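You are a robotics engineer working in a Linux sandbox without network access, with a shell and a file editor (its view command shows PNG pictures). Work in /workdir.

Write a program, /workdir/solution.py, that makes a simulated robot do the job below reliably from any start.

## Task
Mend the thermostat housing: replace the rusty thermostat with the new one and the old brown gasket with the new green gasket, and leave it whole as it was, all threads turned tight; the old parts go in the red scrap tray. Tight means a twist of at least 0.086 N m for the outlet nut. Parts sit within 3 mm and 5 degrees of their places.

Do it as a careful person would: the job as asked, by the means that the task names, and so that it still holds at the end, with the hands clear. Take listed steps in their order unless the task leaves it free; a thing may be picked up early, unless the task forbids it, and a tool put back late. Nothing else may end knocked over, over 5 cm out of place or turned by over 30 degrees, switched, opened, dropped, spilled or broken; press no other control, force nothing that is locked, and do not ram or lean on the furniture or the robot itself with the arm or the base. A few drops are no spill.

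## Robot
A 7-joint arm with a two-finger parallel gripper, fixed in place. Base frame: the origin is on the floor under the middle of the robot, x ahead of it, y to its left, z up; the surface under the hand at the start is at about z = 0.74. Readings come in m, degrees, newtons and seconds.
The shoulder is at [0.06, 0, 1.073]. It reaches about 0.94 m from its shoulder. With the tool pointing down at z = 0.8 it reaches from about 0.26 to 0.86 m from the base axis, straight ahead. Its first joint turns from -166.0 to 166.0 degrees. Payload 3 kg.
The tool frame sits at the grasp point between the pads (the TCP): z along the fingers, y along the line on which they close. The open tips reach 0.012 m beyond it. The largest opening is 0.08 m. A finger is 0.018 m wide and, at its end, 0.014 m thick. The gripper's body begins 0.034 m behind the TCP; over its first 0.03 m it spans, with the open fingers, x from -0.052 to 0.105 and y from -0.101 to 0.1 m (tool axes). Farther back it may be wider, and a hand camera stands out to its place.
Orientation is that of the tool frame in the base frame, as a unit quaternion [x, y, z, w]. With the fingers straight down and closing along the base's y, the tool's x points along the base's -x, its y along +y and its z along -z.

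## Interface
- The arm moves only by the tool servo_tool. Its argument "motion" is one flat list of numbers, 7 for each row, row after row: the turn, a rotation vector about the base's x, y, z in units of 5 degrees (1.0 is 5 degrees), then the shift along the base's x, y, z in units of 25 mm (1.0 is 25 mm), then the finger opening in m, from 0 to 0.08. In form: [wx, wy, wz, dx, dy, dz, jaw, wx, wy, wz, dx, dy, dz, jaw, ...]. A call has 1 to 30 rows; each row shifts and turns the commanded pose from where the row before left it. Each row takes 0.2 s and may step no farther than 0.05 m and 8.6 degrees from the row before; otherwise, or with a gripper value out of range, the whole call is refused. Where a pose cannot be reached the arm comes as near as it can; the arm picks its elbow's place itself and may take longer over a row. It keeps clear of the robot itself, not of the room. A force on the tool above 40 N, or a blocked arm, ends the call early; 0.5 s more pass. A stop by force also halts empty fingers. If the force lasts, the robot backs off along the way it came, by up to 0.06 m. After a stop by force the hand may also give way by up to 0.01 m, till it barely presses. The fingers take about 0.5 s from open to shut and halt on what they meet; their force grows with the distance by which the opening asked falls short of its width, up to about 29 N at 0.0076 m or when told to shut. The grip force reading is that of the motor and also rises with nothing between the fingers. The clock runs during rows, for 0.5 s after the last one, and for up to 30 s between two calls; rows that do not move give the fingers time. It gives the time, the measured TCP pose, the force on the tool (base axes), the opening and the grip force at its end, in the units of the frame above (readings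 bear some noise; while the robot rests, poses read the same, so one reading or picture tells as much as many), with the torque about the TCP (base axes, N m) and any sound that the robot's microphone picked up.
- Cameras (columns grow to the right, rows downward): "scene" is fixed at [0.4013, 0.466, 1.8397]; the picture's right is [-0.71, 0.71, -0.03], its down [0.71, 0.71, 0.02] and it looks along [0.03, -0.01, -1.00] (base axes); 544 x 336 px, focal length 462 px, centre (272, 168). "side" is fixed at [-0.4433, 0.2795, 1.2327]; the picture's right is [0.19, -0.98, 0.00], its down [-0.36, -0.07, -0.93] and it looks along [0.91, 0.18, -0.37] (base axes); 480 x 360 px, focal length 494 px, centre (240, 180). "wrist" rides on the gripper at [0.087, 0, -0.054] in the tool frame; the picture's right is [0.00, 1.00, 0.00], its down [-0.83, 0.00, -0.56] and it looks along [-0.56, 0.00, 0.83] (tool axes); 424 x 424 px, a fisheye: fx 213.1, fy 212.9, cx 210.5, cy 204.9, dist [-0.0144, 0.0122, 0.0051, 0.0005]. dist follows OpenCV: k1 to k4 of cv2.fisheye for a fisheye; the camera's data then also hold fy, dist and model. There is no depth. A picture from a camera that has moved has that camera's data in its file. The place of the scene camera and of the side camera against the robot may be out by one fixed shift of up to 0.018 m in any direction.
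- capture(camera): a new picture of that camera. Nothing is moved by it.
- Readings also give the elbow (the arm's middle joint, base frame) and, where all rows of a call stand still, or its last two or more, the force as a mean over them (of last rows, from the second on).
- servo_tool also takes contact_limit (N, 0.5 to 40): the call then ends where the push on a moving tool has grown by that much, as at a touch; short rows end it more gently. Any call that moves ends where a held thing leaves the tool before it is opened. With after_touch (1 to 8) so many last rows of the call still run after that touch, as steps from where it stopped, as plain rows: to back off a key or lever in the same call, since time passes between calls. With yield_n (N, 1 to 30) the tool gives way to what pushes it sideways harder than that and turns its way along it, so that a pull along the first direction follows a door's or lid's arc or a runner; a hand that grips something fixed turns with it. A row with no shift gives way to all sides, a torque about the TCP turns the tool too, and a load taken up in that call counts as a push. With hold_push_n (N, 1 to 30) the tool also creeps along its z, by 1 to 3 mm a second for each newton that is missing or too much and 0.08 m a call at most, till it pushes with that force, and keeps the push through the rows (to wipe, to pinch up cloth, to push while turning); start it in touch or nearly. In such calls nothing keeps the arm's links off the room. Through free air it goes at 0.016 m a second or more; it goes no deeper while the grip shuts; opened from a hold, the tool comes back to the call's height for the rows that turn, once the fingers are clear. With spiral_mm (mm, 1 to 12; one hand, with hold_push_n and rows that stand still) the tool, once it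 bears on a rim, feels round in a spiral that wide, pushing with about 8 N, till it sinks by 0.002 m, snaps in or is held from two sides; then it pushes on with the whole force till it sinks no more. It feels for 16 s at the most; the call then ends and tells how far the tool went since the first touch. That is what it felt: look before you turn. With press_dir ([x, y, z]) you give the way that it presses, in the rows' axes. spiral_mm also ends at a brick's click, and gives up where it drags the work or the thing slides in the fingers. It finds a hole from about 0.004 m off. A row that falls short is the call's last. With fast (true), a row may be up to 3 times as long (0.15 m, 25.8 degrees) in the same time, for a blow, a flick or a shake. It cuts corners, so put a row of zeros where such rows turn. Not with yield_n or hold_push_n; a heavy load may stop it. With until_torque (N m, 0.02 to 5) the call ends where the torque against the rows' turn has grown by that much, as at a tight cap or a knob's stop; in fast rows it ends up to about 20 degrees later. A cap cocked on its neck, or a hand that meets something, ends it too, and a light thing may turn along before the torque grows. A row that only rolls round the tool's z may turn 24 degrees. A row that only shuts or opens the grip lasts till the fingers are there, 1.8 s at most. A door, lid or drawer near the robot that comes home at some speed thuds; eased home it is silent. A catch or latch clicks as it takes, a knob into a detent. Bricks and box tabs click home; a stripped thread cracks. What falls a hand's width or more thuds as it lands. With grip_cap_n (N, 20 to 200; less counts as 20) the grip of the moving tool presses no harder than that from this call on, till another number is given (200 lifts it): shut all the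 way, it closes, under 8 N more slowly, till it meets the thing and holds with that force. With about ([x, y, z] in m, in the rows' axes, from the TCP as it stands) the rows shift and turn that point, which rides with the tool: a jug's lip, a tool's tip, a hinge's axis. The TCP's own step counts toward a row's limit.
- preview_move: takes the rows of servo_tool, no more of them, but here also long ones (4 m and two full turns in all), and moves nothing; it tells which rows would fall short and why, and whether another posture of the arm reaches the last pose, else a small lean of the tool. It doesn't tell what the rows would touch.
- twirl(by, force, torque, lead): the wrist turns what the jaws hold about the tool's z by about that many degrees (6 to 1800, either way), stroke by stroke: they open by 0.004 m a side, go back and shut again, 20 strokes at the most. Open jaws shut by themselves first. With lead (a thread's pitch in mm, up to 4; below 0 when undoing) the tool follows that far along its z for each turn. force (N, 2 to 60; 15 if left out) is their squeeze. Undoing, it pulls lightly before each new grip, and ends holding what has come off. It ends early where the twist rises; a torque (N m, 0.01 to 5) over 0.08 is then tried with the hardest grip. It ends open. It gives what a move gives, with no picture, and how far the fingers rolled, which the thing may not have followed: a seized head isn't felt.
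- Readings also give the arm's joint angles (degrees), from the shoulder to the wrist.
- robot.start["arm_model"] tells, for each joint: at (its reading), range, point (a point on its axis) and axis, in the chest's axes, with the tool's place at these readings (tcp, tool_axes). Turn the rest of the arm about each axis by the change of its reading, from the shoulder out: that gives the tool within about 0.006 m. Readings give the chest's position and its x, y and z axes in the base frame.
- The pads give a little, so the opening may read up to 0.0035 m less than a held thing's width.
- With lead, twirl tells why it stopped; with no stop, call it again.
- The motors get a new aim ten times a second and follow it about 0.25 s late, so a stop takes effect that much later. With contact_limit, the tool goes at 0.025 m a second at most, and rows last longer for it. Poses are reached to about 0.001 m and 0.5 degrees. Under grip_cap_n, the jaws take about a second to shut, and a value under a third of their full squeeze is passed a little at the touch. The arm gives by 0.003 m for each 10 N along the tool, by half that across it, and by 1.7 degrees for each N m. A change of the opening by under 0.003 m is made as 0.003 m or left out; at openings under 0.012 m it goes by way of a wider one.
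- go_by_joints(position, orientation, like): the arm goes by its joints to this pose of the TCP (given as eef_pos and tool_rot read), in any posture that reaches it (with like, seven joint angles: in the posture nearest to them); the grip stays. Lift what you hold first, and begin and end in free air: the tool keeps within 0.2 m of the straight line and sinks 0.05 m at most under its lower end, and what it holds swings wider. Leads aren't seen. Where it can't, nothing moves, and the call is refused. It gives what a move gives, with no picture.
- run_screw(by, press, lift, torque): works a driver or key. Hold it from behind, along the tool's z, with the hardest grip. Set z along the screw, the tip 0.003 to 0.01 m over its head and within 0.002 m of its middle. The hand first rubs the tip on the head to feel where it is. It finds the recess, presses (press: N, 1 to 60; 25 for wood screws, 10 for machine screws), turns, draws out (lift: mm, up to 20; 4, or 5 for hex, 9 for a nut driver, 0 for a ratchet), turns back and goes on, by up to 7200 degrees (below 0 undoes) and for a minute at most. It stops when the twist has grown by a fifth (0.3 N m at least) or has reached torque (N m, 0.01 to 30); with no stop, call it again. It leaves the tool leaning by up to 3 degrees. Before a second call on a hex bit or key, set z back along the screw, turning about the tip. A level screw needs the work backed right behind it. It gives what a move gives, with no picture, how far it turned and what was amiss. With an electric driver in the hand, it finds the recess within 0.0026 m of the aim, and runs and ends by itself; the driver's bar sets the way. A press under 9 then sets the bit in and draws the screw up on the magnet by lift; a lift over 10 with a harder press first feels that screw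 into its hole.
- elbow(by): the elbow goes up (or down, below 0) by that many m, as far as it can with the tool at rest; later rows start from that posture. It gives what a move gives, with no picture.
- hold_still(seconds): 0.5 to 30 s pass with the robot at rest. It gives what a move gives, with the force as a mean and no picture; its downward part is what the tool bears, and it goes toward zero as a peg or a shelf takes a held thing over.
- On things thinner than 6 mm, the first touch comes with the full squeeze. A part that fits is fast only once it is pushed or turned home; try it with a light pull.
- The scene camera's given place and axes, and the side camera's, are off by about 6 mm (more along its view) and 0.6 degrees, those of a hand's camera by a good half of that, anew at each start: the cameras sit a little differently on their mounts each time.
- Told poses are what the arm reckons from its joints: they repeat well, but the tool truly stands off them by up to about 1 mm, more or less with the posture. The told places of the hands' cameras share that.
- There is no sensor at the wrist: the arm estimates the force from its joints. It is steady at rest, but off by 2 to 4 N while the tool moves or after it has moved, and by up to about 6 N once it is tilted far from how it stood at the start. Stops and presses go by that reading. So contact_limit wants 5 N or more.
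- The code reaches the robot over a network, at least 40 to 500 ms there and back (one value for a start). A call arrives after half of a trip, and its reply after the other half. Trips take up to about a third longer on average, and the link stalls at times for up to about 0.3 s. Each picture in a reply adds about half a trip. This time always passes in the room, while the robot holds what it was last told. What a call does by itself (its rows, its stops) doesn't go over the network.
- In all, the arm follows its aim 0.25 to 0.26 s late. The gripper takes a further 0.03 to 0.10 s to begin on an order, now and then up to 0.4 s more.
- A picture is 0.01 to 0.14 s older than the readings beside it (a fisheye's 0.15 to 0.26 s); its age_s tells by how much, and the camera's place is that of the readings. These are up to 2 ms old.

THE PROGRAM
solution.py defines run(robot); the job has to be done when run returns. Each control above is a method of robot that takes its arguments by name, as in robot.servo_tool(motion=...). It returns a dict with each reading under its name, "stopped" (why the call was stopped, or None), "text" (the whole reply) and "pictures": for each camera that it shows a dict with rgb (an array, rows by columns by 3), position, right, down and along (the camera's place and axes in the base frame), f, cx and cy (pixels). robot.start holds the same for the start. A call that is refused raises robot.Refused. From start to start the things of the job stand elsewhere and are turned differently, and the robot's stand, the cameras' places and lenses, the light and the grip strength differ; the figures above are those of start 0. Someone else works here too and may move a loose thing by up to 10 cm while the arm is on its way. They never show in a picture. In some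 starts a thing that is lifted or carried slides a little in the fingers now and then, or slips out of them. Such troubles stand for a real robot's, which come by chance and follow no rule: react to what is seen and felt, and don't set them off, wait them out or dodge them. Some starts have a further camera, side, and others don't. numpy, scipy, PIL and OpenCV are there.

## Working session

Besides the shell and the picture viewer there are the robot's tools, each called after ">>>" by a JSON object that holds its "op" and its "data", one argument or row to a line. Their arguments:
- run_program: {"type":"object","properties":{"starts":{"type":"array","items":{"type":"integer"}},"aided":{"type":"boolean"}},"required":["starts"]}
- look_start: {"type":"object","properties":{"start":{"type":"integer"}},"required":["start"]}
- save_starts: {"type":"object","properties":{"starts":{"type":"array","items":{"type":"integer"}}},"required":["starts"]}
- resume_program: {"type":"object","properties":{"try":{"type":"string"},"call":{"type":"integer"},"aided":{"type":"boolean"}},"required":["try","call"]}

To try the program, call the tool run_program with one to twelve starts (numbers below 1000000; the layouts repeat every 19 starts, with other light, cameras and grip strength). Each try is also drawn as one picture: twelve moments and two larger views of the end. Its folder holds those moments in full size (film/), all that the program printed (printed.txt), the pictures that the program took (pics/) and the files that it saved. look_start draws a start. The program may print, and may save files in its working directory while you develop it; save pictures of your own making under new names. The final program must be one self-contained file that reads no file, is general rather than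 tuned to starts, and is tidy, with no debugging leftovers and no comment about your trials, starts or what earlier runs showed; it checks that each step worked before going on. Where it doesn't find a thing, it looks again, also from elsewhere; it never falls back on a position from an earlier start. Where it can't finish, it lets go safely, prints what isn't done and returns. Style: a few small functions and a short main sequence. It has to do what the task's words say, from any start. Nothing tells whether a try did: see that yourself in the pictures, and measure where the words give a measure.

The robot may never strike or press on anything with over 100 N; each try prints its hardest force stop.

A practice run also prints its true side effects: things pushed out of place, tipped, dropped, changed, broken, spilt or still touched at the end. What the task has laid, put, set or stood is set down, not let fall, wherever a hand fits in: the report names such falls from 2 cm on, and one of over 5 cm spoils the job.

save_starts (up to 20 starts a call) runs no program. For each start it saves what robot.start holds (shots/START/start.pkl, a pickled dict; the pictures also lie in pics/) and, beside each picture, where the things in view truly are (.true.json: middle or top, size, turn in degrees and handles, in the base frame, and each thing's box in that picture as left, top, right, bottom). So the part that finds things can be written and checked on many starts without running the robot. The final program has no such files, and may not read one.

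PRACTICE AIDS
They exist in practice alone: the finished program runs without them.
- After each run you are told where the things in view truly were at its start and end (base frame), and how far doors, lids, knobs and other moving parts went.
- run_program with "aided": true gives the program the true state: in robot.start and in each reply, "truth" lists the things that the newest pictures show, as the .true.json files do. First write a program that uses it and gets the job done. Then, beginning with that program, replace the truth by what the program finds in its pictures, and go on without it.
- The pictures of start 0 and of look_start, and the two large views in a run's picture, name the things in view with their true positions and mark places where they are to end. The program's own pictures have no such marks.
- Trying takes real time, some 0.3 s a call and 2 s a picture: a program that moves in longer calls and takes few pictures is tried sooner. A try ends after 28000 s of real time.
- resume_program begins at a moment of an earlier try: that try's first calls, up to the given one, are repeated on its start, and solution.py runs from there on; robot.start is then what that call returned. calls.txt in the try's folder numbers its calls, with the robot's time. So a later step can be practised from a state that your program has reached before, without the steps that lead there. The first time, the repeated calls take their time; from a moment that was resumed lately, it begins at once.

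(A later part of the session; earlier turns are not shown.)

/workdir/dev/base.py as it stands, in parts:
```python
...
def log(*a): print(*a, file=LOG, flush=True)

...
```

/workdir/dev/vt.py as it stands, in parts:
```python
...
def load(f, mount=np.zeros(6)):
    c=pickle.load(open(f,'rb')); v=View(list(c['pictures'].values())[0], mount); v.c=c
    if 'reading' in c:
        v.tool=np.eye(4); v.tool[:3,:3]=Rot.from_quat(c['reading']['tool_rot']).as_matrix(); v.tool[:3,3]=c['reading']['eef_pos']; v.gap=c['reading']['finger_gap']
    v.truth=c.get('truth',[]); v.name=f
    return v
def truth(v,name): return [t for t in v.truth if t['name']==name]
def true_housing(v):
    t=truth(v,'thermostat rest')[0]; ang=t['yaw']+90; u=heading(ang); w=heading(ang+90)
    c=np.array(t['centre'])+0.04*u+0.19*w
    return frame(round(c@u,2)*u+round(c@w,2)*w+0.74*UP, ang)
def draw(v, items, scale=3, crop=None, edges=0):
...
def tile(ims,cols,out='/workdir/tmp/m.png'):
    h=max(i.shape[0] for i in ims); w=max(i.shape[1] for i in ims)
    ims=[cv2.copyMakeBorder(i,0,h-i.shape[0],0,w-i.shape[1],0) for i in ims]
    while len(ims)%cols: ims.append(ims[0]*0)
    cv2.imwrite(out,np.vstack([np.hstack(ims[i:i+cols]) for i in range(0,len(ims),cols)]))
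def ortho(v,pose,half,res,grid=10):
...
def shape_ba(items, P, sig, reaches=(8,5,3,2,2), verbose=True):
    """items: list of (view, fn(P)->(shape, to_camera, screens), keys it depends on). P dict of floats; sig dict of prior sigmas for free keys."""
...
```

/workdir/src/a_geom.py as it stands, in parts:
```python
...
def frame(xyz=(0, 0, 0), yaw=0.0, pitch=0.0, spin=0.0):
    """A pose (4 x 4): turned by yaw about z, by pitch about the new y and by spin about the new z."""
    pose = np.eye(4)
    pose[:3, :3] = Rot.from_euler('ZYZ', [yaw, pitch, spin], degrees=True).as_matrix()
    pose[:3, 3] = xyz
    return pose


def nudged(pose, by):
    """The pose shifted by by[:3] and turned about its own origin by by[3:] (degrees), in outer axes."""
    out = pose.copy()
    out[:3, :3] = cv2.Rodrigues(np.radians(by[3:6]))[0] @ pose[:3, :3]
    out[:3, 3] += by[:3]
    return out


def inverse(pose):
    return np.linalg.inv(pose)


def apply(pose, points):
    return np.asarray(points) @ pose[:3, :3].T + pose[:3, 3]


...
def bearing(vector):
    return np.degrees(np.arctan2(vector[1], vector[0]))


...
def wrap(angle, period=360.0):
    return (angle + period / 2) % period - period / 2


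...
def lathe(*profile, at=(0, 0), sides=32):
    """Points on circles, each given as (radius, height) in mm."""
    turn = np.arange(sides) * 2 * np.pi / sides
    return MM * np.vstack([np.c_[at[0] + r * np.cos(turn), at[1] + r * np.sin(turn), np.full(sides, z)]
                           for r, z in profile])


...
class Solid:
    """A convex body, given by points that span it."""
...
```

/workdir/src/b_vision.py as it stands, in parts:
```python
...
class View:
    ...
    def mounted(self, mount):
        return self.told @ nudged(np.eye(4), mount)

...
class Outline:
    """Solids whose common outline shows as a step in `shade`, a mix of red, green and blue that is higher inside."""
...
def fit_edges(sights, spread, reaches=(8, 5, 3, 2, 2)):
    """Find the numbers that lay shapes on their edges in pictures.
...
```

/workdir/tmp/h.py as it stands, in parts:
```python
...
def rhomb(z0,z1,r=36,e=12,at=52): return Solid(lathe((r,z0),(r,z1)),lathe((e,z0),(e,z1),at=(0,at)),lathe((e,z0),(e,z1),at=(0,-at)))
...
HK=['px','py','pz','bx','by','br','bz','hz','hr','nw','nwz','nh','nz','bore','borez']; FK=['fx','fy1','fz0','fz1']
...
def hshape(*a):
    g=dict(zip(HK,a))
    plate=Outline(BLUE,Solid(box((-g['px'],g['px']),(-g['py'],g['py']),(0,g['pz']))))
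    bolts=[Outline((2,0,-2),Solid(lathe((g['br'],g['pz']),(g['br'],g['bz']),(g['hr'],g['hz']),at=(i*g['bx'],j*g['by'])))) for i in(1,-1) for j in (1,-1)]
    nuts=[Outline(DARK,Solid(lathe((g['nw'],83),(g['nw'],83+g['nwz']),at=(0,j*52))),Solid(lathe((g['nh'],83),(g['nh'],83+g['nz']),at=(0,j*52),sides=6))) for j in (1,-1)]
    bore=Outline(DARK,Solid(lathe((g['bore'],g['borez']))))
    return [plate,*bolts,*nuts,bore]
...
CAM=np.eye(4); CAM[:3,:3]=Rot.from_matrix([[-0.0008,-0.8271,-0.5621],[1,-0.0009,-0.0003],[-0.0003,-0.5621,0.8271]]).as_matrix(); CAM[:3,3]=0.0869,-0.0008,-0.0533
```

View /workdir/tmp/m.png

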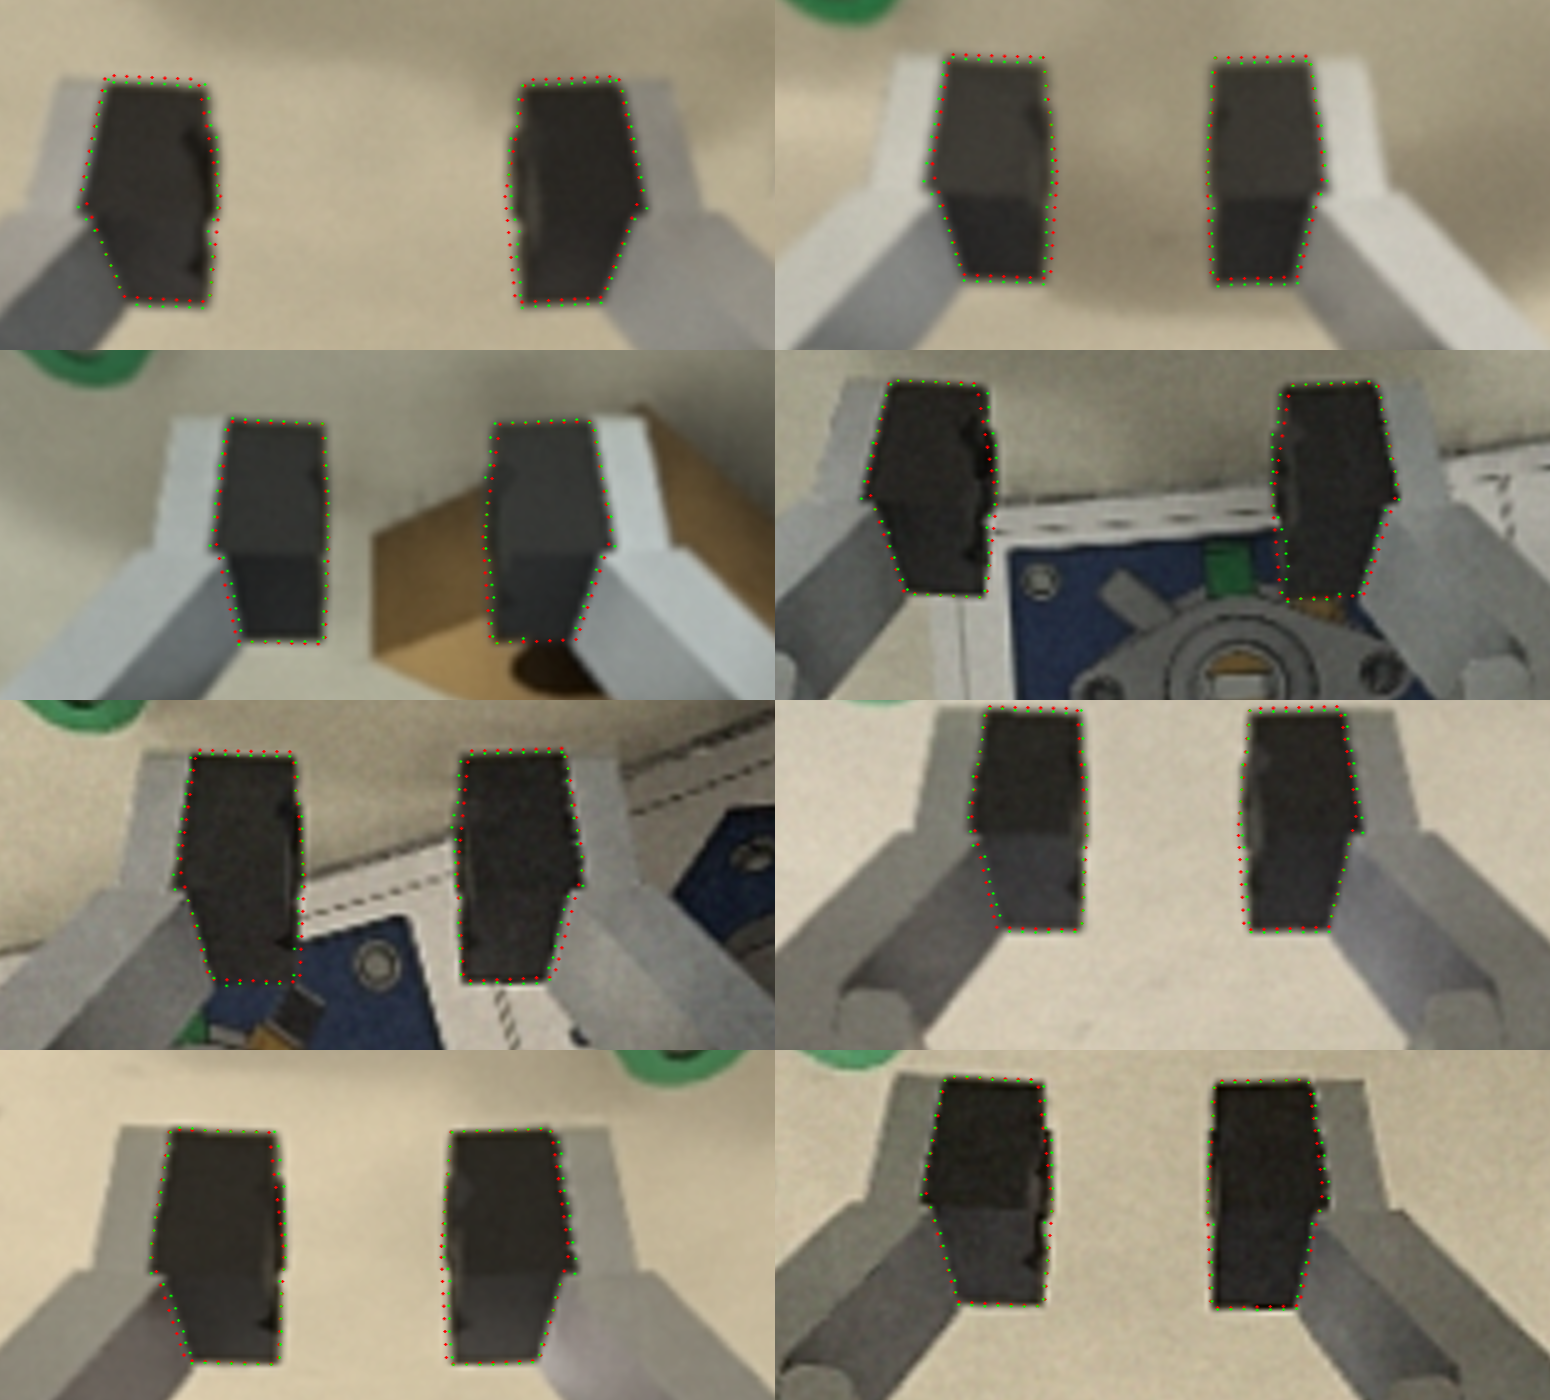

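```bash
cd /workdir; cat > tmp/t5.py <<'E'
exec(open('/workdir/tmp/h.py').read())
import time
P=pickle.load(open('tmp/P1.pkl','rb')); shape=hshape(*[P[k] for k in HK])
starts=[1,2,3,4,5,6,7,8,9,10,11,13]
def pads(gap):
    h=gap*500
    return [Outline(DARK,*[Solid(box((-10,10),(s*(h+0.1),s*(h+8.7)),(-4.5,8.3))) for s in (1,-1)])]
rng=np.random.default_rng(0)
for use in (0,1,3):
  E=[]
  for s in starts:
    vs=[load(f'runs/011_start{s}/{f}.pkl') for f in ('cal0','cal1','cal2','cal3')]
    Ht=true_housing(vs[0]); H0=nudged(Ht,np.r_[rng.normal(0,0.002,2),0,0,0,rng.normal(0,1)])
    S=[(v,shape,lambda x,v=v:inverse(v.mounted(x[6:]))@nudged(H0,x[:6]),[]) for v in vs]
    for v in vs: v.pose=v.told
    S=[(v,sh,pl,[(b,H0) for b in body]) for v,sh,pl,_ in S]
    fv=[load(f) for f in (sorted(glob.glob(f'runs/011_start{s}/*_a.pkl'))*3)[:use]]
    S+=[(v,pads(v.gap),lambda x:inverse(CAM@nudged(np.eye(4),x[6:])),()) for v in fv]
    t=time.time(); x,sh=fit_edges(S,[0.01,0.01,0.002,0,0,3]+[0.0035]*3+[0.35]*3,(14,9,5,3,2,2))
    H=nudged(H0,x[:6]); e=np.r_[(inverse(Ht)@H)[:3,3]*1000,wrap(bearing(H[:,0])-bearing(Ht[:,0]))]; E.append(e)
    if use==1: print(s,e,x[6:]*[1000,1000,1000,1,1,1],np.array(sh),round(time.time()-t,2))
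  print(use,'mean',np.mean(E,0),'rms',np.sqrt(np.mean(np.square(E),0)),'max',np.abs(E).max(0))
E
time python tmp/t5.py
```

```text
0 mean [ 0.2  -0.2   0.87  0.25] rms [0.55 0.38 1.68 0.47] max [1.07 0.84 4.1  1.31]
1 [ 0.81 -0.5   0.91  0.6 ] [ 0.48 -1.61  0.12  0.2   1.03 -0.57] [0.87 0.54 0.92 0.5  0.74] 0.23
2 [-0.3   0.14 -0.94 -0.05] [ 3.22  0.22  0.28 -0.26  0.12 -0.04] [0.95 0.89 0.88 0.78 0.94] 0.24
3 [ 0.01  0.12  0.34 -0.  ] [ 1.29  1.32 -6.06  0.29  0.51 -0.34] [0.94 0.92 0.8  0.7  0.96] 0.22
4 [ 0.05 -0.2   0.24 -0.03] [-2.65 -0.83 -1.05 -0.07  0.26 -0.45] [0.98 0.96 0.95 0.94 0.83] 0.25
5 [-0.72 -0.76  0.61  0.21] [ 2.62  1.13 -6.65 -0.14  0.28 -0.11] [0.96 0.99 0.87 0.92 0.74] 0.22
6 [ 1.08 -0.42  0.62  1.33] [ 0.22  3.7   1.72  0.2   0.82 -0.7 ] [0.98 0.91 0.95 0.88 0.75] 0.23
7 [0.76 0.16 0.53 0.59] [ 0.08  1.36  1.25 -0.26  0.38 -0.2 ] [0.89 0.74 0.91 0.55 0.71] 0.22
8 [0.21 0.34 0.22 0.22] [-0.82  4.37 -5.18  0.11  0.26 -0.34] [0.97 0.98 0.92 0.88 0.93] 0.23
9 [0.01 0.07 0.21 0.  ] [ 1.74  0.01  5.66 -0.31  0.49  0.15] [0.61 0.88 0.85 0.8  0.91] 0.23
10 [ 0.69 -0.11  0.38 -0.15] [ 2.81  3.01 -0.37 -0.3  -0.21  0.14] [0.9  0.92 0.83 0.72 0.89] 0.22
11 [-0.42  0.1   0.02  0.27] [ 3.46  4.18 -1.64  0.63 -0.1  -0.31] [0.91 0.92 0.8  0.85 0.9 ] 0.22
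13 [ 0.16 -0.53 -0.17  0.11] [ 0.04  1.74  5.2   0.5  -0.24 -0.11] [0.96 0.9  0.86 0.88 0.94] 0.22
1 mean [ 0.19 -0.13  0.25  0.26] rms [0.56 0.36 0.52 0.47] max [1.08 0.76 0.94 1.33]
3 mean [ 0.1  -0.07  0.08  0.22] rms [0.51 0.32 0.43 0.42] max [1.07 0.74 0.99 1.29]
real	0m10.786s
user	0m10.725s
sys	0m0.115s
```

```bash
cd /workdir; cat > tmp/t6.py <<'E'
exec(open('/workdir/tmp/h.py').read())
P=pickle.load(open('tmp/P1.pkl','rb')); shape=hshape(*[P[k] for k in HK])
M={s:np.array([P[f'{s}m{i}'] for i in range(6)])*[MM,MM,MM,1,1,1] for s in [1,2,3,4,5,6,7,8,9,10,11,13]}
vs=[load(f'runs/006_start0/cal{i}.pkl') for i in range(6)]; H0=true_housing(vs[0])
x,sh=fit_edges([(v,shape,lambda x,v=v:inverse(v.mounted(x))@H0,[(b,H0) for b in body]) for v in vs],[0.0035]*3+[0.35]*3,(12,8,4,2,2))
M[0]=x; print(x*[1000,1000,1000,1,1,1],np.array(sh)); pickle.dump(M,open('tmp/mounts.pkl','wb'))
ims=[]
v=load('runs/011_start4/gasket0_a.pkl',M[4]); t=truth(v,'new green gasket')[0]; print(t)
G=frame([*t['centre'][:2],0.743],t['yaw']+90)@frame((0.0105,0,0))
ims.append(ortho(v,G@frame((0,0,0),90),(75,65),0.2))
def side(v,pose,half,res):   # vertical plane through the part's axis, facing the camera
    a=bearing(v.pose[:3,3]-pose[:3,3]); T=frame(pose[:3,3],a+90); T[:3,:3]=T[:3,:3]@Rot.from_euler('x',90,degrees=True).as_matrix()
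    return ortho(v,T,half,res)
v=load('runs/008_start0/o_a.pkl',M[0]); t=truth(v,'water outlet')[0]; print(t)
ims.append(ortho(v,frame([*t['centre'][:2],0.75],t['yaw']+180),(75,65),0.2))
v=load('runs/011_start1/mostat0_b.pkl',M[1]); print(truth(v,'new thermostat'))
ims.append(cv2.resize(v.rgb.astype(np.uint8)[130:250,0:130,::-1],None,fx=5.4,fy=5.4,interpolation=cv2.INTER_CUBIC))
v=load('runs/008_start0/nt_b.pkl',M[0]); print(truth(v,'new thermostat'))
ims.append(cv2.resize(v.rgb.astype(np.uint8)[195:325,140:285,::-1],None,fx=5,fy=5,interpolation=cv2.INTER_CUBIC))
tile(ims,2)
E
time python tmp/t6.py
```

```text
[-0.81 -2.01  2.2  -0.1   0.02  0.19] [0.95 0.84 0.85 0.78 0.7  0.94]
{'name': 'new green gasket', 'centre': [0.651, 0.241, 0.749], 'size': [0.128, 0.093, 0.018], 'yaw': -86.0, 'tilt': 0, 'foot_top_z': [0.74, 0.758]}
{'name': 'water outlet', 'centre': [0.255, 0.397, 0.777], 'size': [0.128, 0.072, 0.074], 'yaw': -45.0, 'tilt': 0, 'foot_top_z': [0.74, 0.814]}
[{'name': 'new thermostat', 'centre': [0.675, -0.333, 0.763], 'size': [0.054, 0.054, 0.051], 'yaw': 164.0, 'tilt': 61, 'foot_top_z': [0.722, 0.804]}]
[{'name': 'new thermostat', 'centre': [0.335, 0.357, 0.765], 'size': [0.054, 0.054, 0.051], 'yaw': 130.0, 'tilt': 0, 'foot_top_z': [0.74, 0.791]}]
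real	0m1.097s
user	0m1.320s
sys	0m0.130s
```

View /workdir/tmp/m.png

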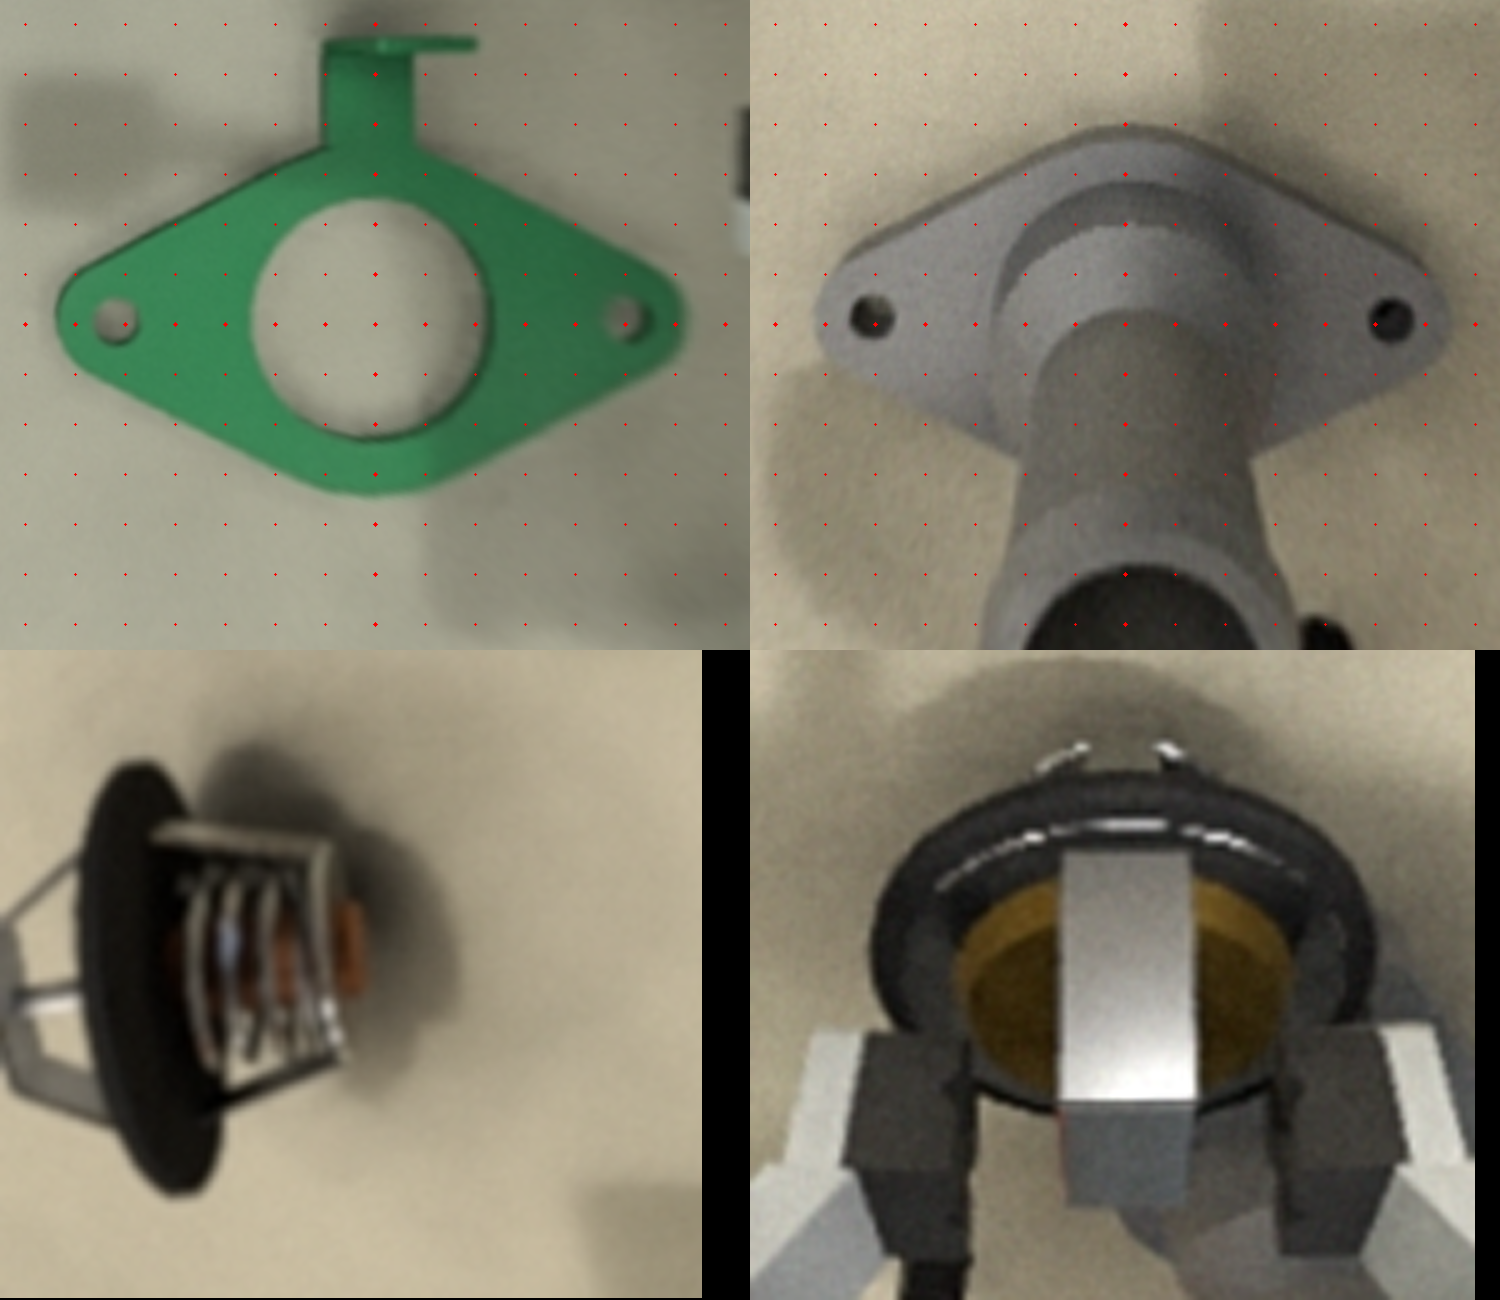

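```bash
cd /workdir; cat > tmp/t7.py <<'E'
exec(open('/workdir/tmp/h.py').read())
M=pickle.load(open('tmp/mounts.pkl','rb'))
GREEN=np.array((-2.5,2.5,0)); YEL=np.array((2,0,-2)); GREY=np.array((-2.2,-0.6,1.0))
def gasket(g):
    t=g['t']
    return [Outline(GREEN,rhomb(0,t,g['r'],g['e'],g['at']),Solid(box((-g['a1'],-30),(-g['w'],g['w']),(0,t))),Solid(box((-g['a1'],-g['a0']),(-g['w'],g['w']),(0,g['h'])))),
      Outline(-GREEN,Solid(lathe((g['hole'],t/2)))),*[Outline(-GREEN,Solid(lathe((g['sh'],t/2),at=(0,s*g['at'])))) for s in (1,-1)]]
def outlet(g):
    return [Outline(GREY,rhomb(0,g['t'],g['r'],g['e']),Solid(lathe((g['dr'],g['t']),(g['dr'],g['dz']),(g['nr'],g['cz']))),Solid(lathe((g['nr'],g['cz']),(g['nr'],70))),Solid(lathe((g['nr'],g['b0']),(g['br'],g['b1']),(g['tr'],74)))),
      Outline(DARK,Solid(lathe((g['bore'],74.1))))]
def bridge(g):
    w=g['w']
    return [Solid(box((s*g['x0'],s*(g['x0']-1.5)),(-w,w),(g['z1'],)),box((s*g['x1'],s*(g['x1']-1.5)),(-w,w),(51,))) for s in (1,-1)]+[Solid(box((-g['x1'],g['x1']),(-w,w),(49.5,51)))]
def thermo(g):
    return [Outline(DARK,Solid(lathe((g['R']-1,g['z0']),(g['R'],g['z0']+1),(g['R'],g['z1']-1),(g['R']-1,g['z1'])))),Outline(YEL,Solid(lathe((g['y0'],g['z1']+0.1),(g['y1'],g['yz'])))),Outline(-YEL,*bridge(g))]
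def nut(g):
    return [Outline(DARK,Solid(lathe((g['nw'],0),(g['nw'],g['nwz']))),Solid(lathe((g['nh'],0),(g['nh'],g['nz']),sides=6)))]
def go(fn,G,insts,name,free=(0.002,0.002,0,0,0,2)):
    P=dict(G); sig={k:1.5 for k in G}; items=[]
    for i,(v,T) in enumerate(insts):
        ks=[f'{i}_{j}' for j in range(6)]
        for k,f,j in zip(ks,free,range(6)):
            P[k]=0
            if f: sig[k]=f*(1000 if j<3 else 1)
        items.append((v,lambda P,v=v,T=T,ks=ks:(fn(P),inverse(v.pose)@nudged(T,np.array([P[k] for k in ks])*[MM,MM,MM,1,1,1]),()),list(G)+ks))
    P=shape_ba(items,P,sig,reaches=(6,3,2,2),verbose=False)
    print(name,len(insts),{k:round(float(P[k]),2) for k in G})
    return [draw(v,[(fn(P),v.pose@f(P)[1])],crop=c,scale=480/c,edges=2) for (v,f,_),c in zip(items[::max(1,len(items)//3)][:3],[dict(gasket=170,outlet=200,thermo=100,nut=50)[name]]*3)]
def inst(files,name,off=0):
    o=[]
    for f in files:
        v=load(f,M[int(f.split('start')[1].split('/')[0])])
        for t in truth(v,name):
            if t['tilt']<2 and t['foot_top_z'][0]<0.742 and np.linalg.norm(v.pose[:3,3]-t['centre'])<0.24: o.append((v,frame([*t['centre'][:2],0.74],t['yaw']+90)@frame((off,0,0))))
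    return o
ims=go(gasket,dict(t=3,r=35,e=11,at=52,a0=54,a1=57,w=9,h=18,hole=24,sh=4.7),inst(sorted(glob.glob('runs/011*/gasket0_a.pkl')),'new green gasket',0.0105),'gasket')
ims+=go(outlet,dict(t=10,r=36,e=12,dr=27.5,dz=24,cz=34,nr=17,b0=64,b1=69,br=19,tr=17,bore=13.2),inst(['runs/008_start0/o_a.pkl']+sorted(glob.glob('runs/008_start0/n[tg]_[a-i].pkl')+glob.glob('runs/006_start0/bare*.pkl')+glob.glob('runs/006_start0/out_*.pkl')),'water outlet'),'outlet')
ims+=go(thermo,dict(R=27,z0=27,z1=31,y0=17,y1=16,yz=34,x0=22,x1=8,w=6),[(v,T@frame(yaw=-90)) for v,T in inst(sorted(glob.glob('runs/011*/mostat[01]_a.pkl')+glob.glob('runs/011*/cal[0-3].pkl'))+['runs/008_start0/nt_a.pkl'],'new thermostat')],'thermo')
ims+=go(nut,dict(nw=8.3,nwz=2.3,nh=7.4,nz=11.6),inst(sorted(glob.glob('runs/008_start0/n_[ab].pkl')+glob.glob('runs/008_start0/nt_[ac].pkl')+glob.glob('runs/006_start0/nut*.pkl')),'outlet nut'),'nut',(0.002,0.002,0,0,0,15))
tile(ims,3)
E
time python tmp/t7.py
```

```text
gasket 11 {'t': 1.34, 'r': 36.16, 'e': 12.0, 'at': 52.3, 'a0': 54.59, 'a1': 57.35, 'w': 8.68, 'h': 16.54, 'hole': 24.75, 'sh': 4.63}
outlet 9 {'t': 10.35, 'r': 35.92, 'e': 11.91, 'dr': 26.24, 'dz': 23.9, 'cz': 34.36, 'nr': 16.93, 'b0': 64.25, 'b1': 70.0, 'br': 18.43, 'tr': 16.97, 'bore': 13.32}
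thermo 21 {'R': 26.76, 'z0': 26.75, 'z1': 30.7, 'y0': 17.32, 'y1': 15.92, 'yz': 34.41, 'x0': 23.5, 'x1': 9.91, 'w': 6.01}
nut 7 {'nw': 8.3, 'nwz': 1.26, 'nh': 7.4, 'nz': 11.92}
real	0m12.999s
user	0m14.073s
sys	0m0.210s
```

View /workdir/tmp/m.png

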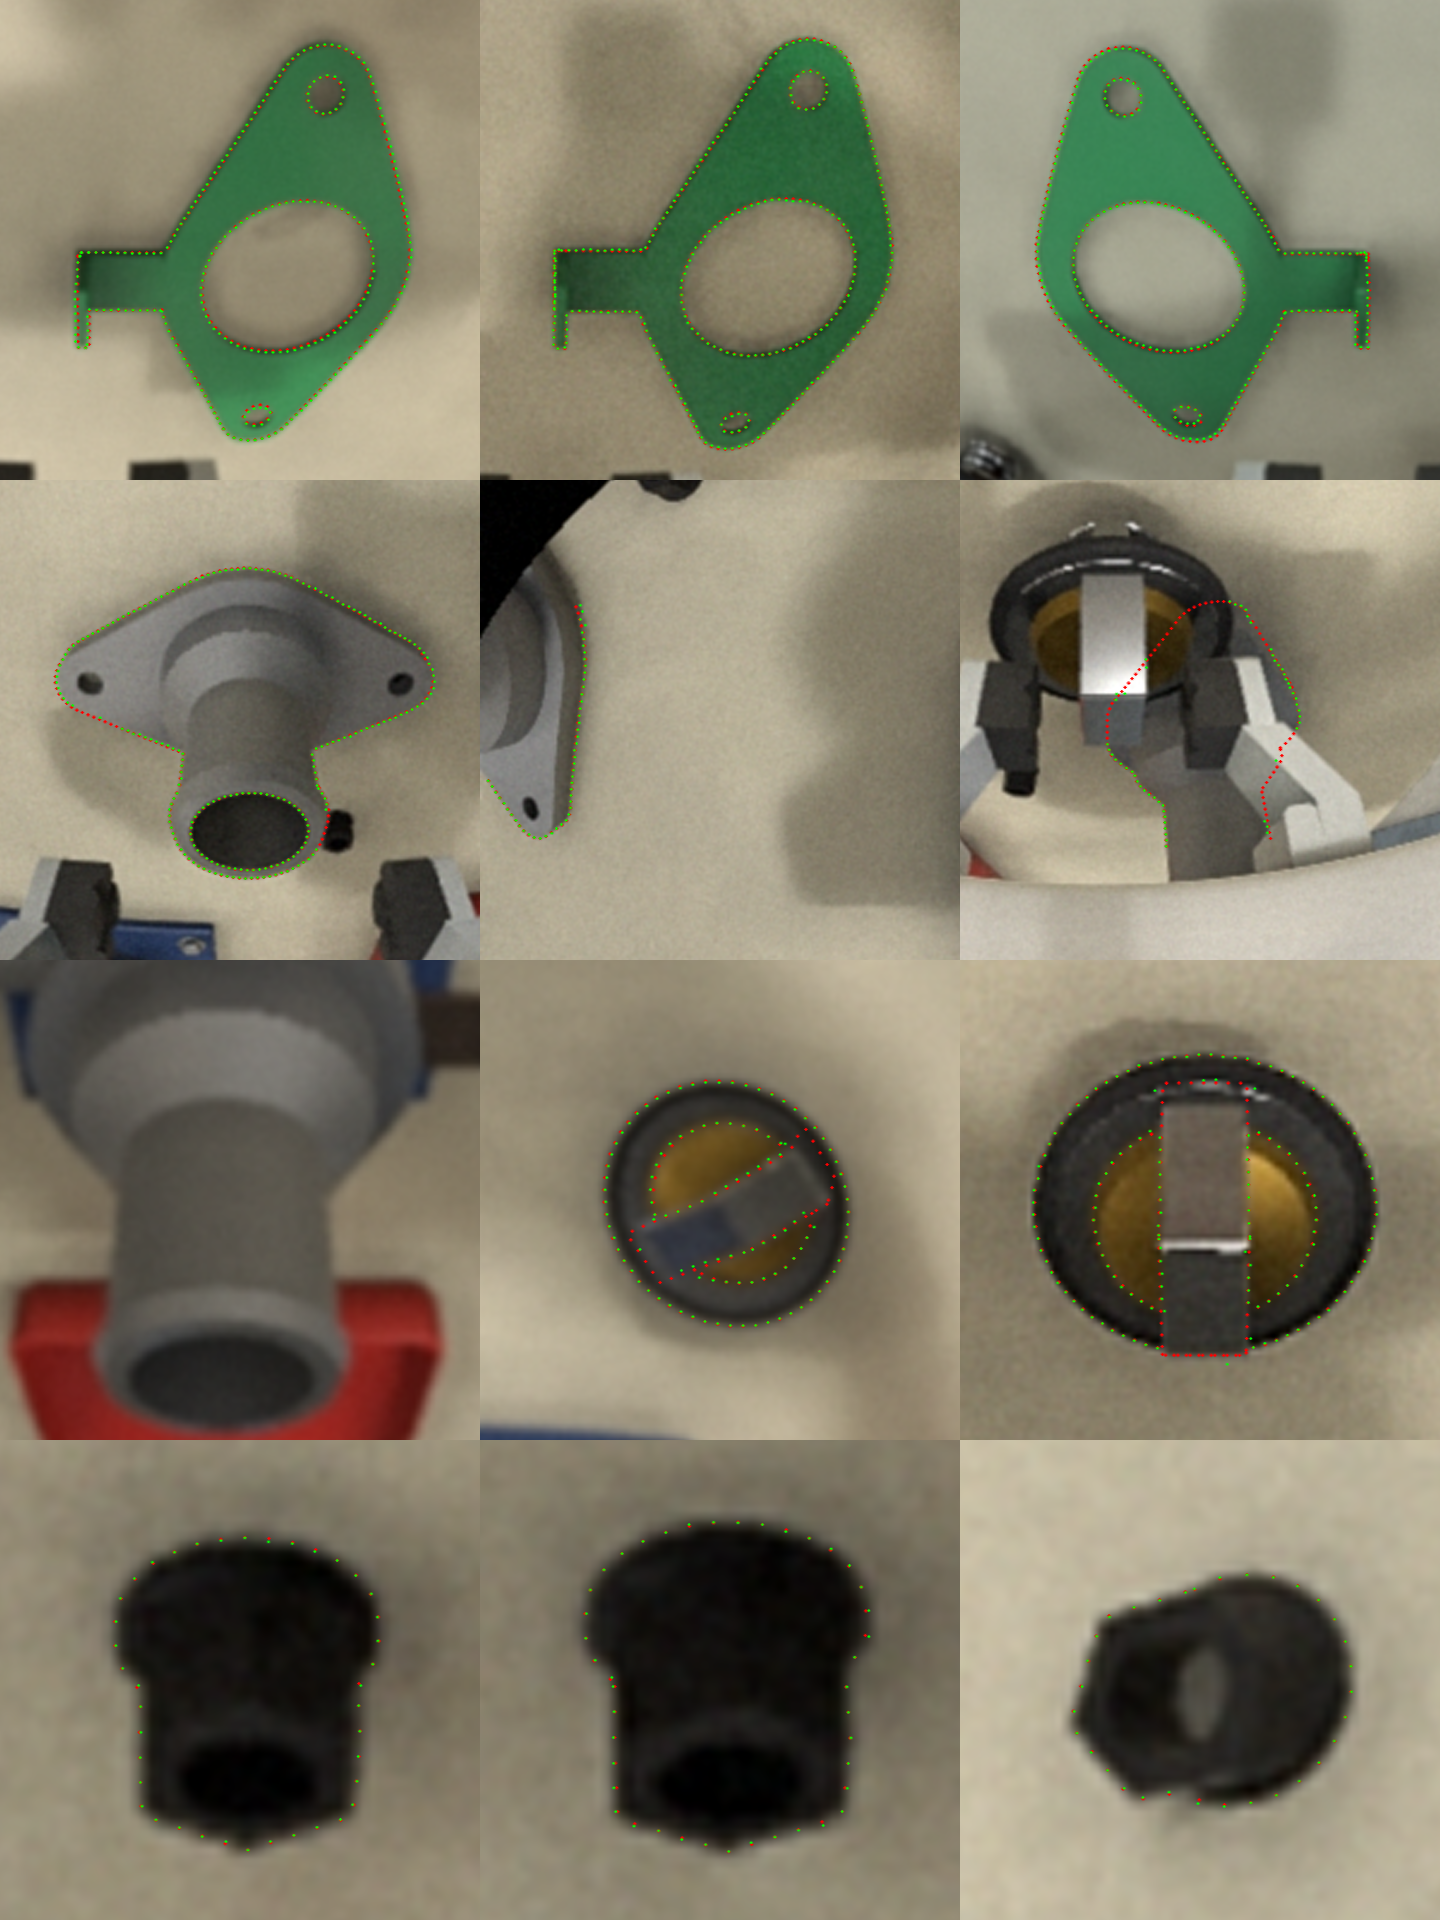

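```bash
cd /workdir; for s in 2 3 4 6 7 8 9 10 11 13; do echo == $s; python - <<E
import re
g=None
for l in open('runs/011_start$s/log.txt'):
    m=re.search(r'\(\[(.*?)\], (-?\d+), (\d+)\)',l)
    if not m or 'MOVED' in l or 'DROP' in l: continue
    p=[float(x) for x in m.group(1).split(',')]+[int(m.group(2)),int(m.group(3))]
    if l.startswith('grip'): g=p; n=l.split()[2]; continue
    d=[a-b for a,b in zip(p,g)]; d[3]=(d[3]+180)%360-180
    if max(abs(x) for x in d)>1.5 and abs(g[1])<60: print(n,l.split()[:2],d)
E
done; grep -n -i -E "left|gap 0.0 " runs/006_start8/log.txt runs/006_start8/printed.txt 2>/dev/null | cut -c1-250 | head; grep -l preview dev/*.py; cat dev/e8.py | head -70
```

```text
== 2
== 3
green ['down', '55.3'] [0.0, 0.0, 16.0, 0, 0]
== 4
== 6
green ['down', '55.9'] [-2.0, 0.0, 0.0, 0, 0]
green ['down', '74.6'] [0.0, 1.0, 4.0, 0, 0]
== 7
== 8
thermostat ['lift', '123.1'] [38.0, -2.0, 68.0, 1, 61]
== 9
green ['out', '31.2'] [0.0, 1.0, 6.0, 0, 0]
green ['back', '32.8'] [0.0, 1.0, 7.0, 0, 0]
green ['down', '34.4'] [1.0, 0.0, 6.0, 0, 0]
== 10
== 11
== 13
runs/006_start8/log.txt:91:put nutB t 298.4 p [0.45, -0.0901, 0.7541] e [0. 0. 0.] yaw 5.0 F [-0.8, -1.1, 1.3] M [0.14, 0.02, 0.1] gap 0.0 g 19.7 J7 -104.7 stopped in row 10: the force on the tool changed by as much as was asked; the commanded pose n
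runs/006_start8/log.txt:94:outlet lift t 316.3 p [0.5802, 0.0003, 0.9044] e [0. 0. 0.] yaw 0.1 F [-0.9, 0.5, -1.6] M [-0.05, -0.19, -0.22] gap 0.0 g 17.9 J7 -6.1 stopped in row 6: the held thing left the tool; the commanded pose is now the measured o
runs/006_start8/log.txt:95: t 317.6 p [0.58, 0.0001, 0.9608] e [-0.2 -0.2  0.8] yaw 0.1 F [-0.4, -1.2, -1.3] M [0.16, -0.08, -0.12] gap 0.0 g 21.9 J7 -2.0  
runs/006_start8/log.txt:96:put outlet t 325.1 p [0.3593, 0.1698, 0.7968] e [-0.7 -0.2  0.8] yaw 0.1 F [0.3, 0.5, 0.4] M [-0.14, -0.14, -0.12] gap 0.0 g 22.1 J7 24.5  
def run(robot):
    a = Arm(robot); a.jaw = 0.0
    a.sync(165)
    u = np.array([1, 1]) / 2 ** .5; v = np.array([-1, 1]) / 2 ** .5; H = 0.68 * u
    N = H - 0.052 * v
    a.snap('s0')
    nut = lambda: [t for t in a.truth('nut') if t[0][2] > 0.8]
    off = np.array([0.0031, -0.0009])
    a.go([*N - off, 0.857]); a.settle(); a.say(); log(nut())
    a.touch(0.844); a.say('touch'); log(nut()); a.snap('s1')
    z = a.pos[2]
    # turn about the stud's axis
    rows = []
    for y in np.linspace(165, 105, 9)[1:]:
        o = Rot.from_euler('z', y - 165, degrees=True).apply([*off, 0])[:2]
        rows += a.plan([*N - o, z - 0.002], y)
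    a.run(rows); a.say('first'); log(nut()); a.snap('s2')
    a.up(a.p[2] + 0.005); a.say('pull'); log(nut())
    a.up(a.p[2] - 0.003)
    z = 0.8490
    for i in range(34):
        rows = a.plan(jaw=0.024) + a.plan([*N, z], yaw=165, turn=20) + a.plan() + a.plan(jaw=0.0)
        z -= 0.00125 / 6
        rows += a.plan([*N, z], yaw=105, turn=20)
        a.run(rows, fast=True)
        if i % 4 == 0 or i > 30: a.say(f'turn {i}'); log(nut())
    a.go(jaw=0.024); a.go([*N, 0.8415], yaw=165); a.say('open')
```

```bash
cd /workdir; cat > tmp/t8.py <<'E'
exec(open('/workdir/tmp/h.py').read())
M=pickle.load(open('tmp/mounts.pkl','rb'))
ims=[]
for s in (4,5,6,9):
    v=load(f'runs/011_start{s}/over0.pkl',M[s]); t=truth(v,'leaflet')[0]; H=true_housing(v); print(s,t,apply(inverse(H),t['centre']))
    c=cv2.GaussianBlur(v.colour,(0,0),1.0); lum=c.mean(2)+0.02
    tint=np.dstack([(c[...,2]-c[...,0])/lum*3+0.5,(c[...,1]-c[...,0])/lum*3+0.5,lum*0.7])
    ims+=[v.rgb.astype(np.uint8)[...,::-1].copy(),(np.hstack([tint[...,0]])*255).clip(0,255).astype(np.uint8)[...,None].repeat(3,2)]
v=load('runs/011_start4/cal1.pkl',M[4]); ims.append(v.rgb.astype(np.uint8)[...,::-1].copy())
v=load('runs/011_start6/over1.pkl',M[6]); ims.append(v.rgb.astype(np.uint8)[...,::-1].copy())
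for s in (5,6):
    p=pickle.load(open(f'shots/{s}/start.pkl','rb'))['pictures']; k='side' if 'side' in p else 'scene'; ims.append(cv2.resize(p[k]['rgb'][...,::-1],(424,300)))
tile(ims,4)
E
python tmp/t8.py
```

```text
4 {'name': 'leaflet', 'centre': [0.745, 0.656, 0.873], 'size': [0.42, 0.193, 0.265], 'yaw': -34.0, 'tilt': 0, 'foot_top_z': [0.74, 1.005]} [ 0.31 -0.11  0.13]
5 {'name': 'leaflet', 'centre': [0.56, 0.757, 0.873], 'size': [0.42, 0.193, 0.265], 'yaw': -29.0, 'tilt': 0, 'foot_top_z': [0.74, 1.005]} [0.25 0.04 0.13]Traceback (most recent call last):
  File "/workdir/tmp/t8.py", line 5, in <module>
    v=load(f'runs/011_start{s}/over0.pkl',M[s]); t=truth(v,'leaflet')[0]; H=true_housing(v); print(s,t,apply(inverse(H),t['centre']))
                                                   ~~~~~~~~~~~~~~~~~~^^^
IndexError: list index out of range
```

View /workdir/tmp/m.png

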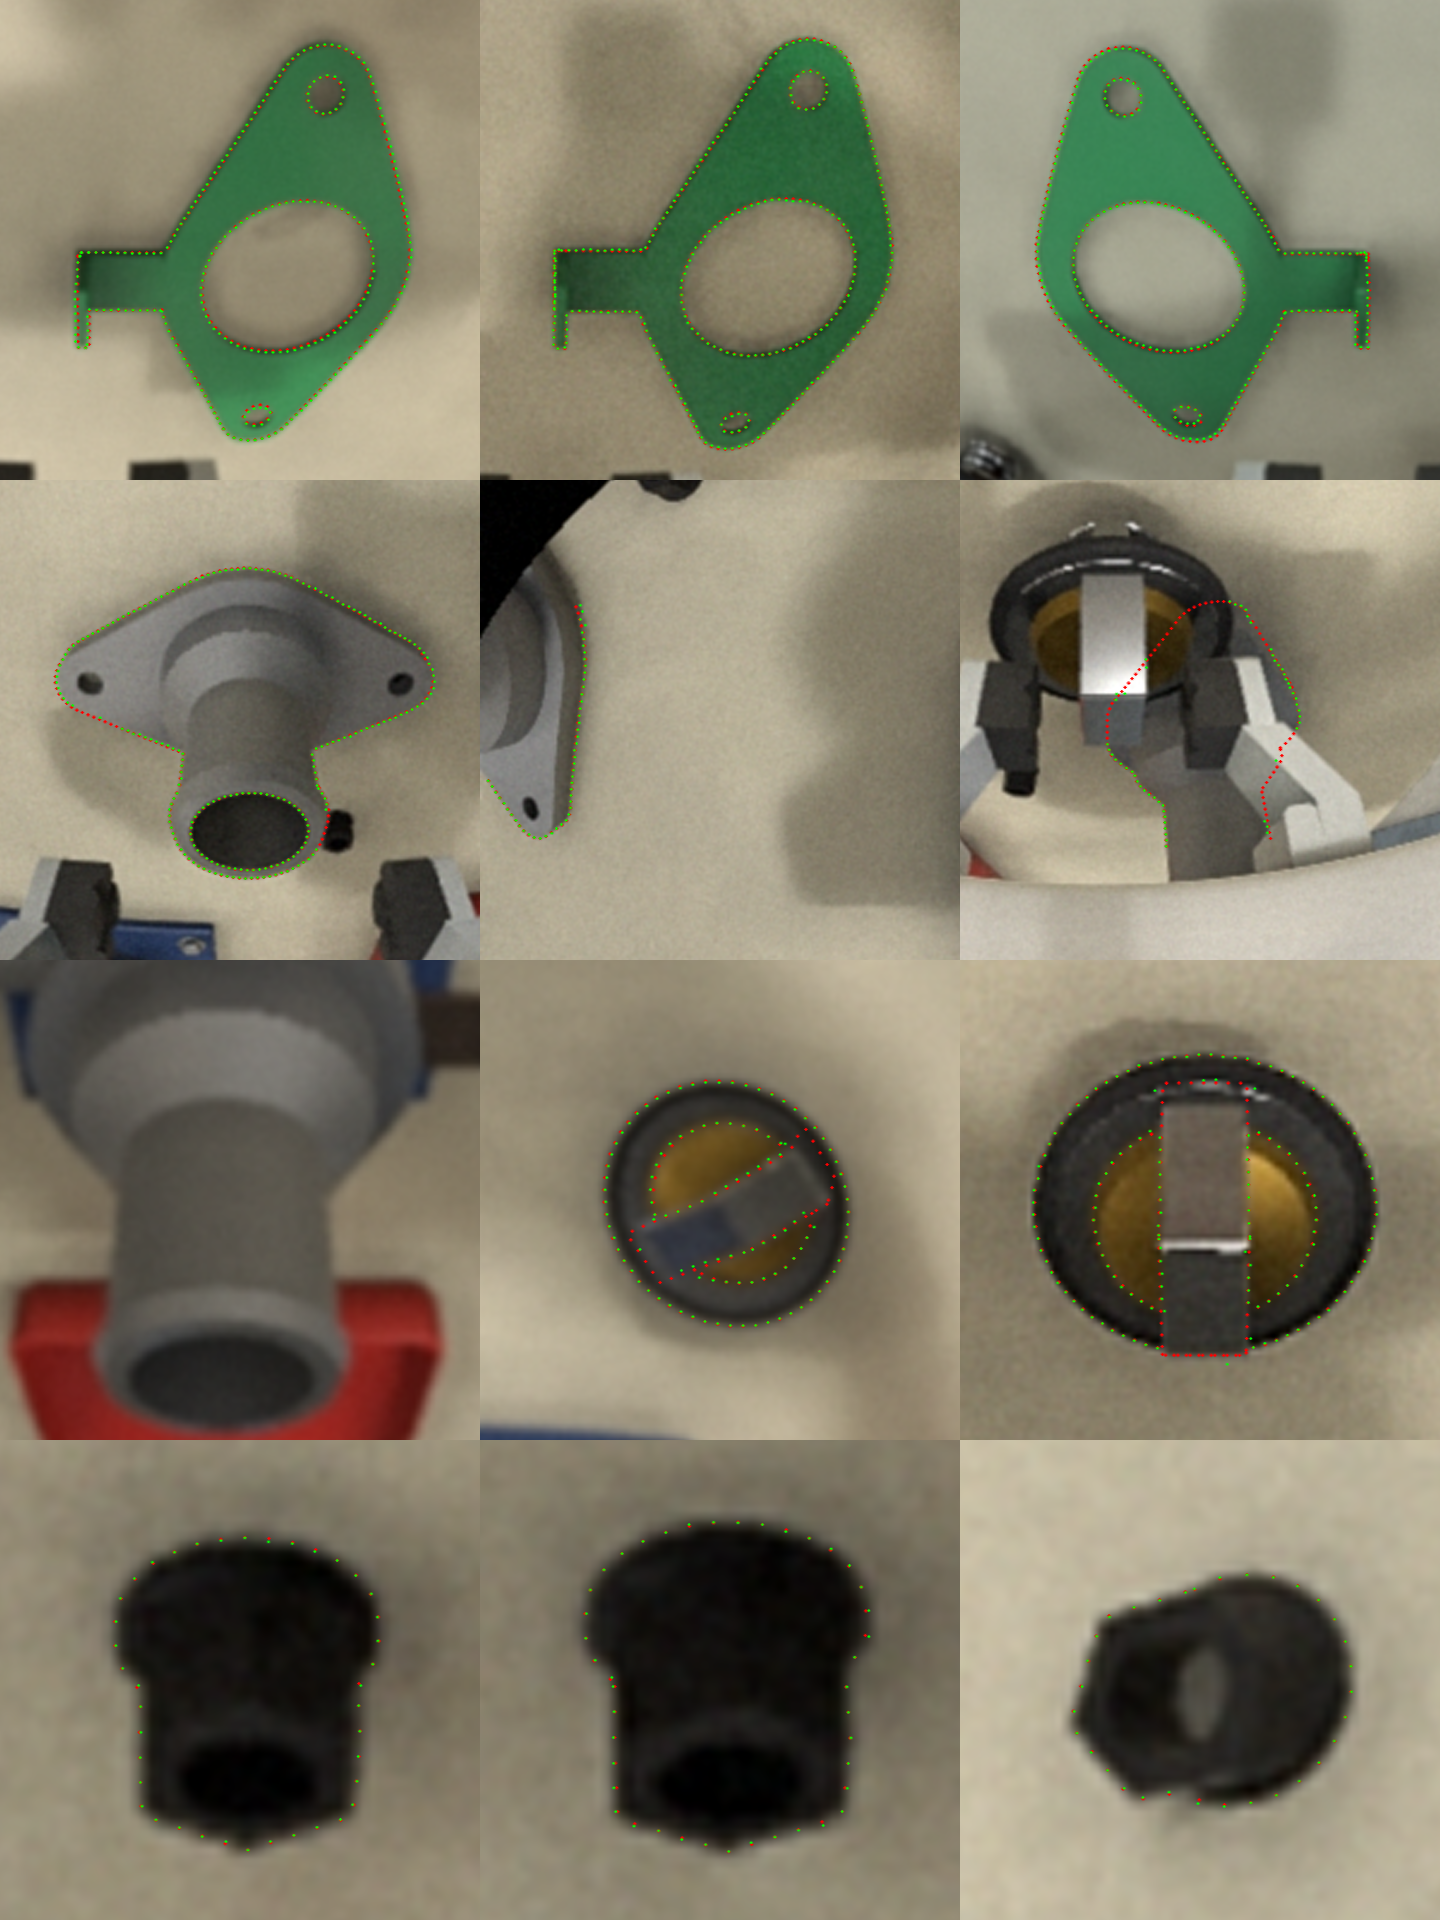

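```bash
cd /workdir; sed -i "s/t=truth(v,'leaflet')\[0\]; H=true_housing(v); print(s,t,apply(inverse(H),t\['centre'\]))/H=true_housing(v)/" tmp/t8.py; python tmp/t8.py && echo ok
```

```text
ok
```

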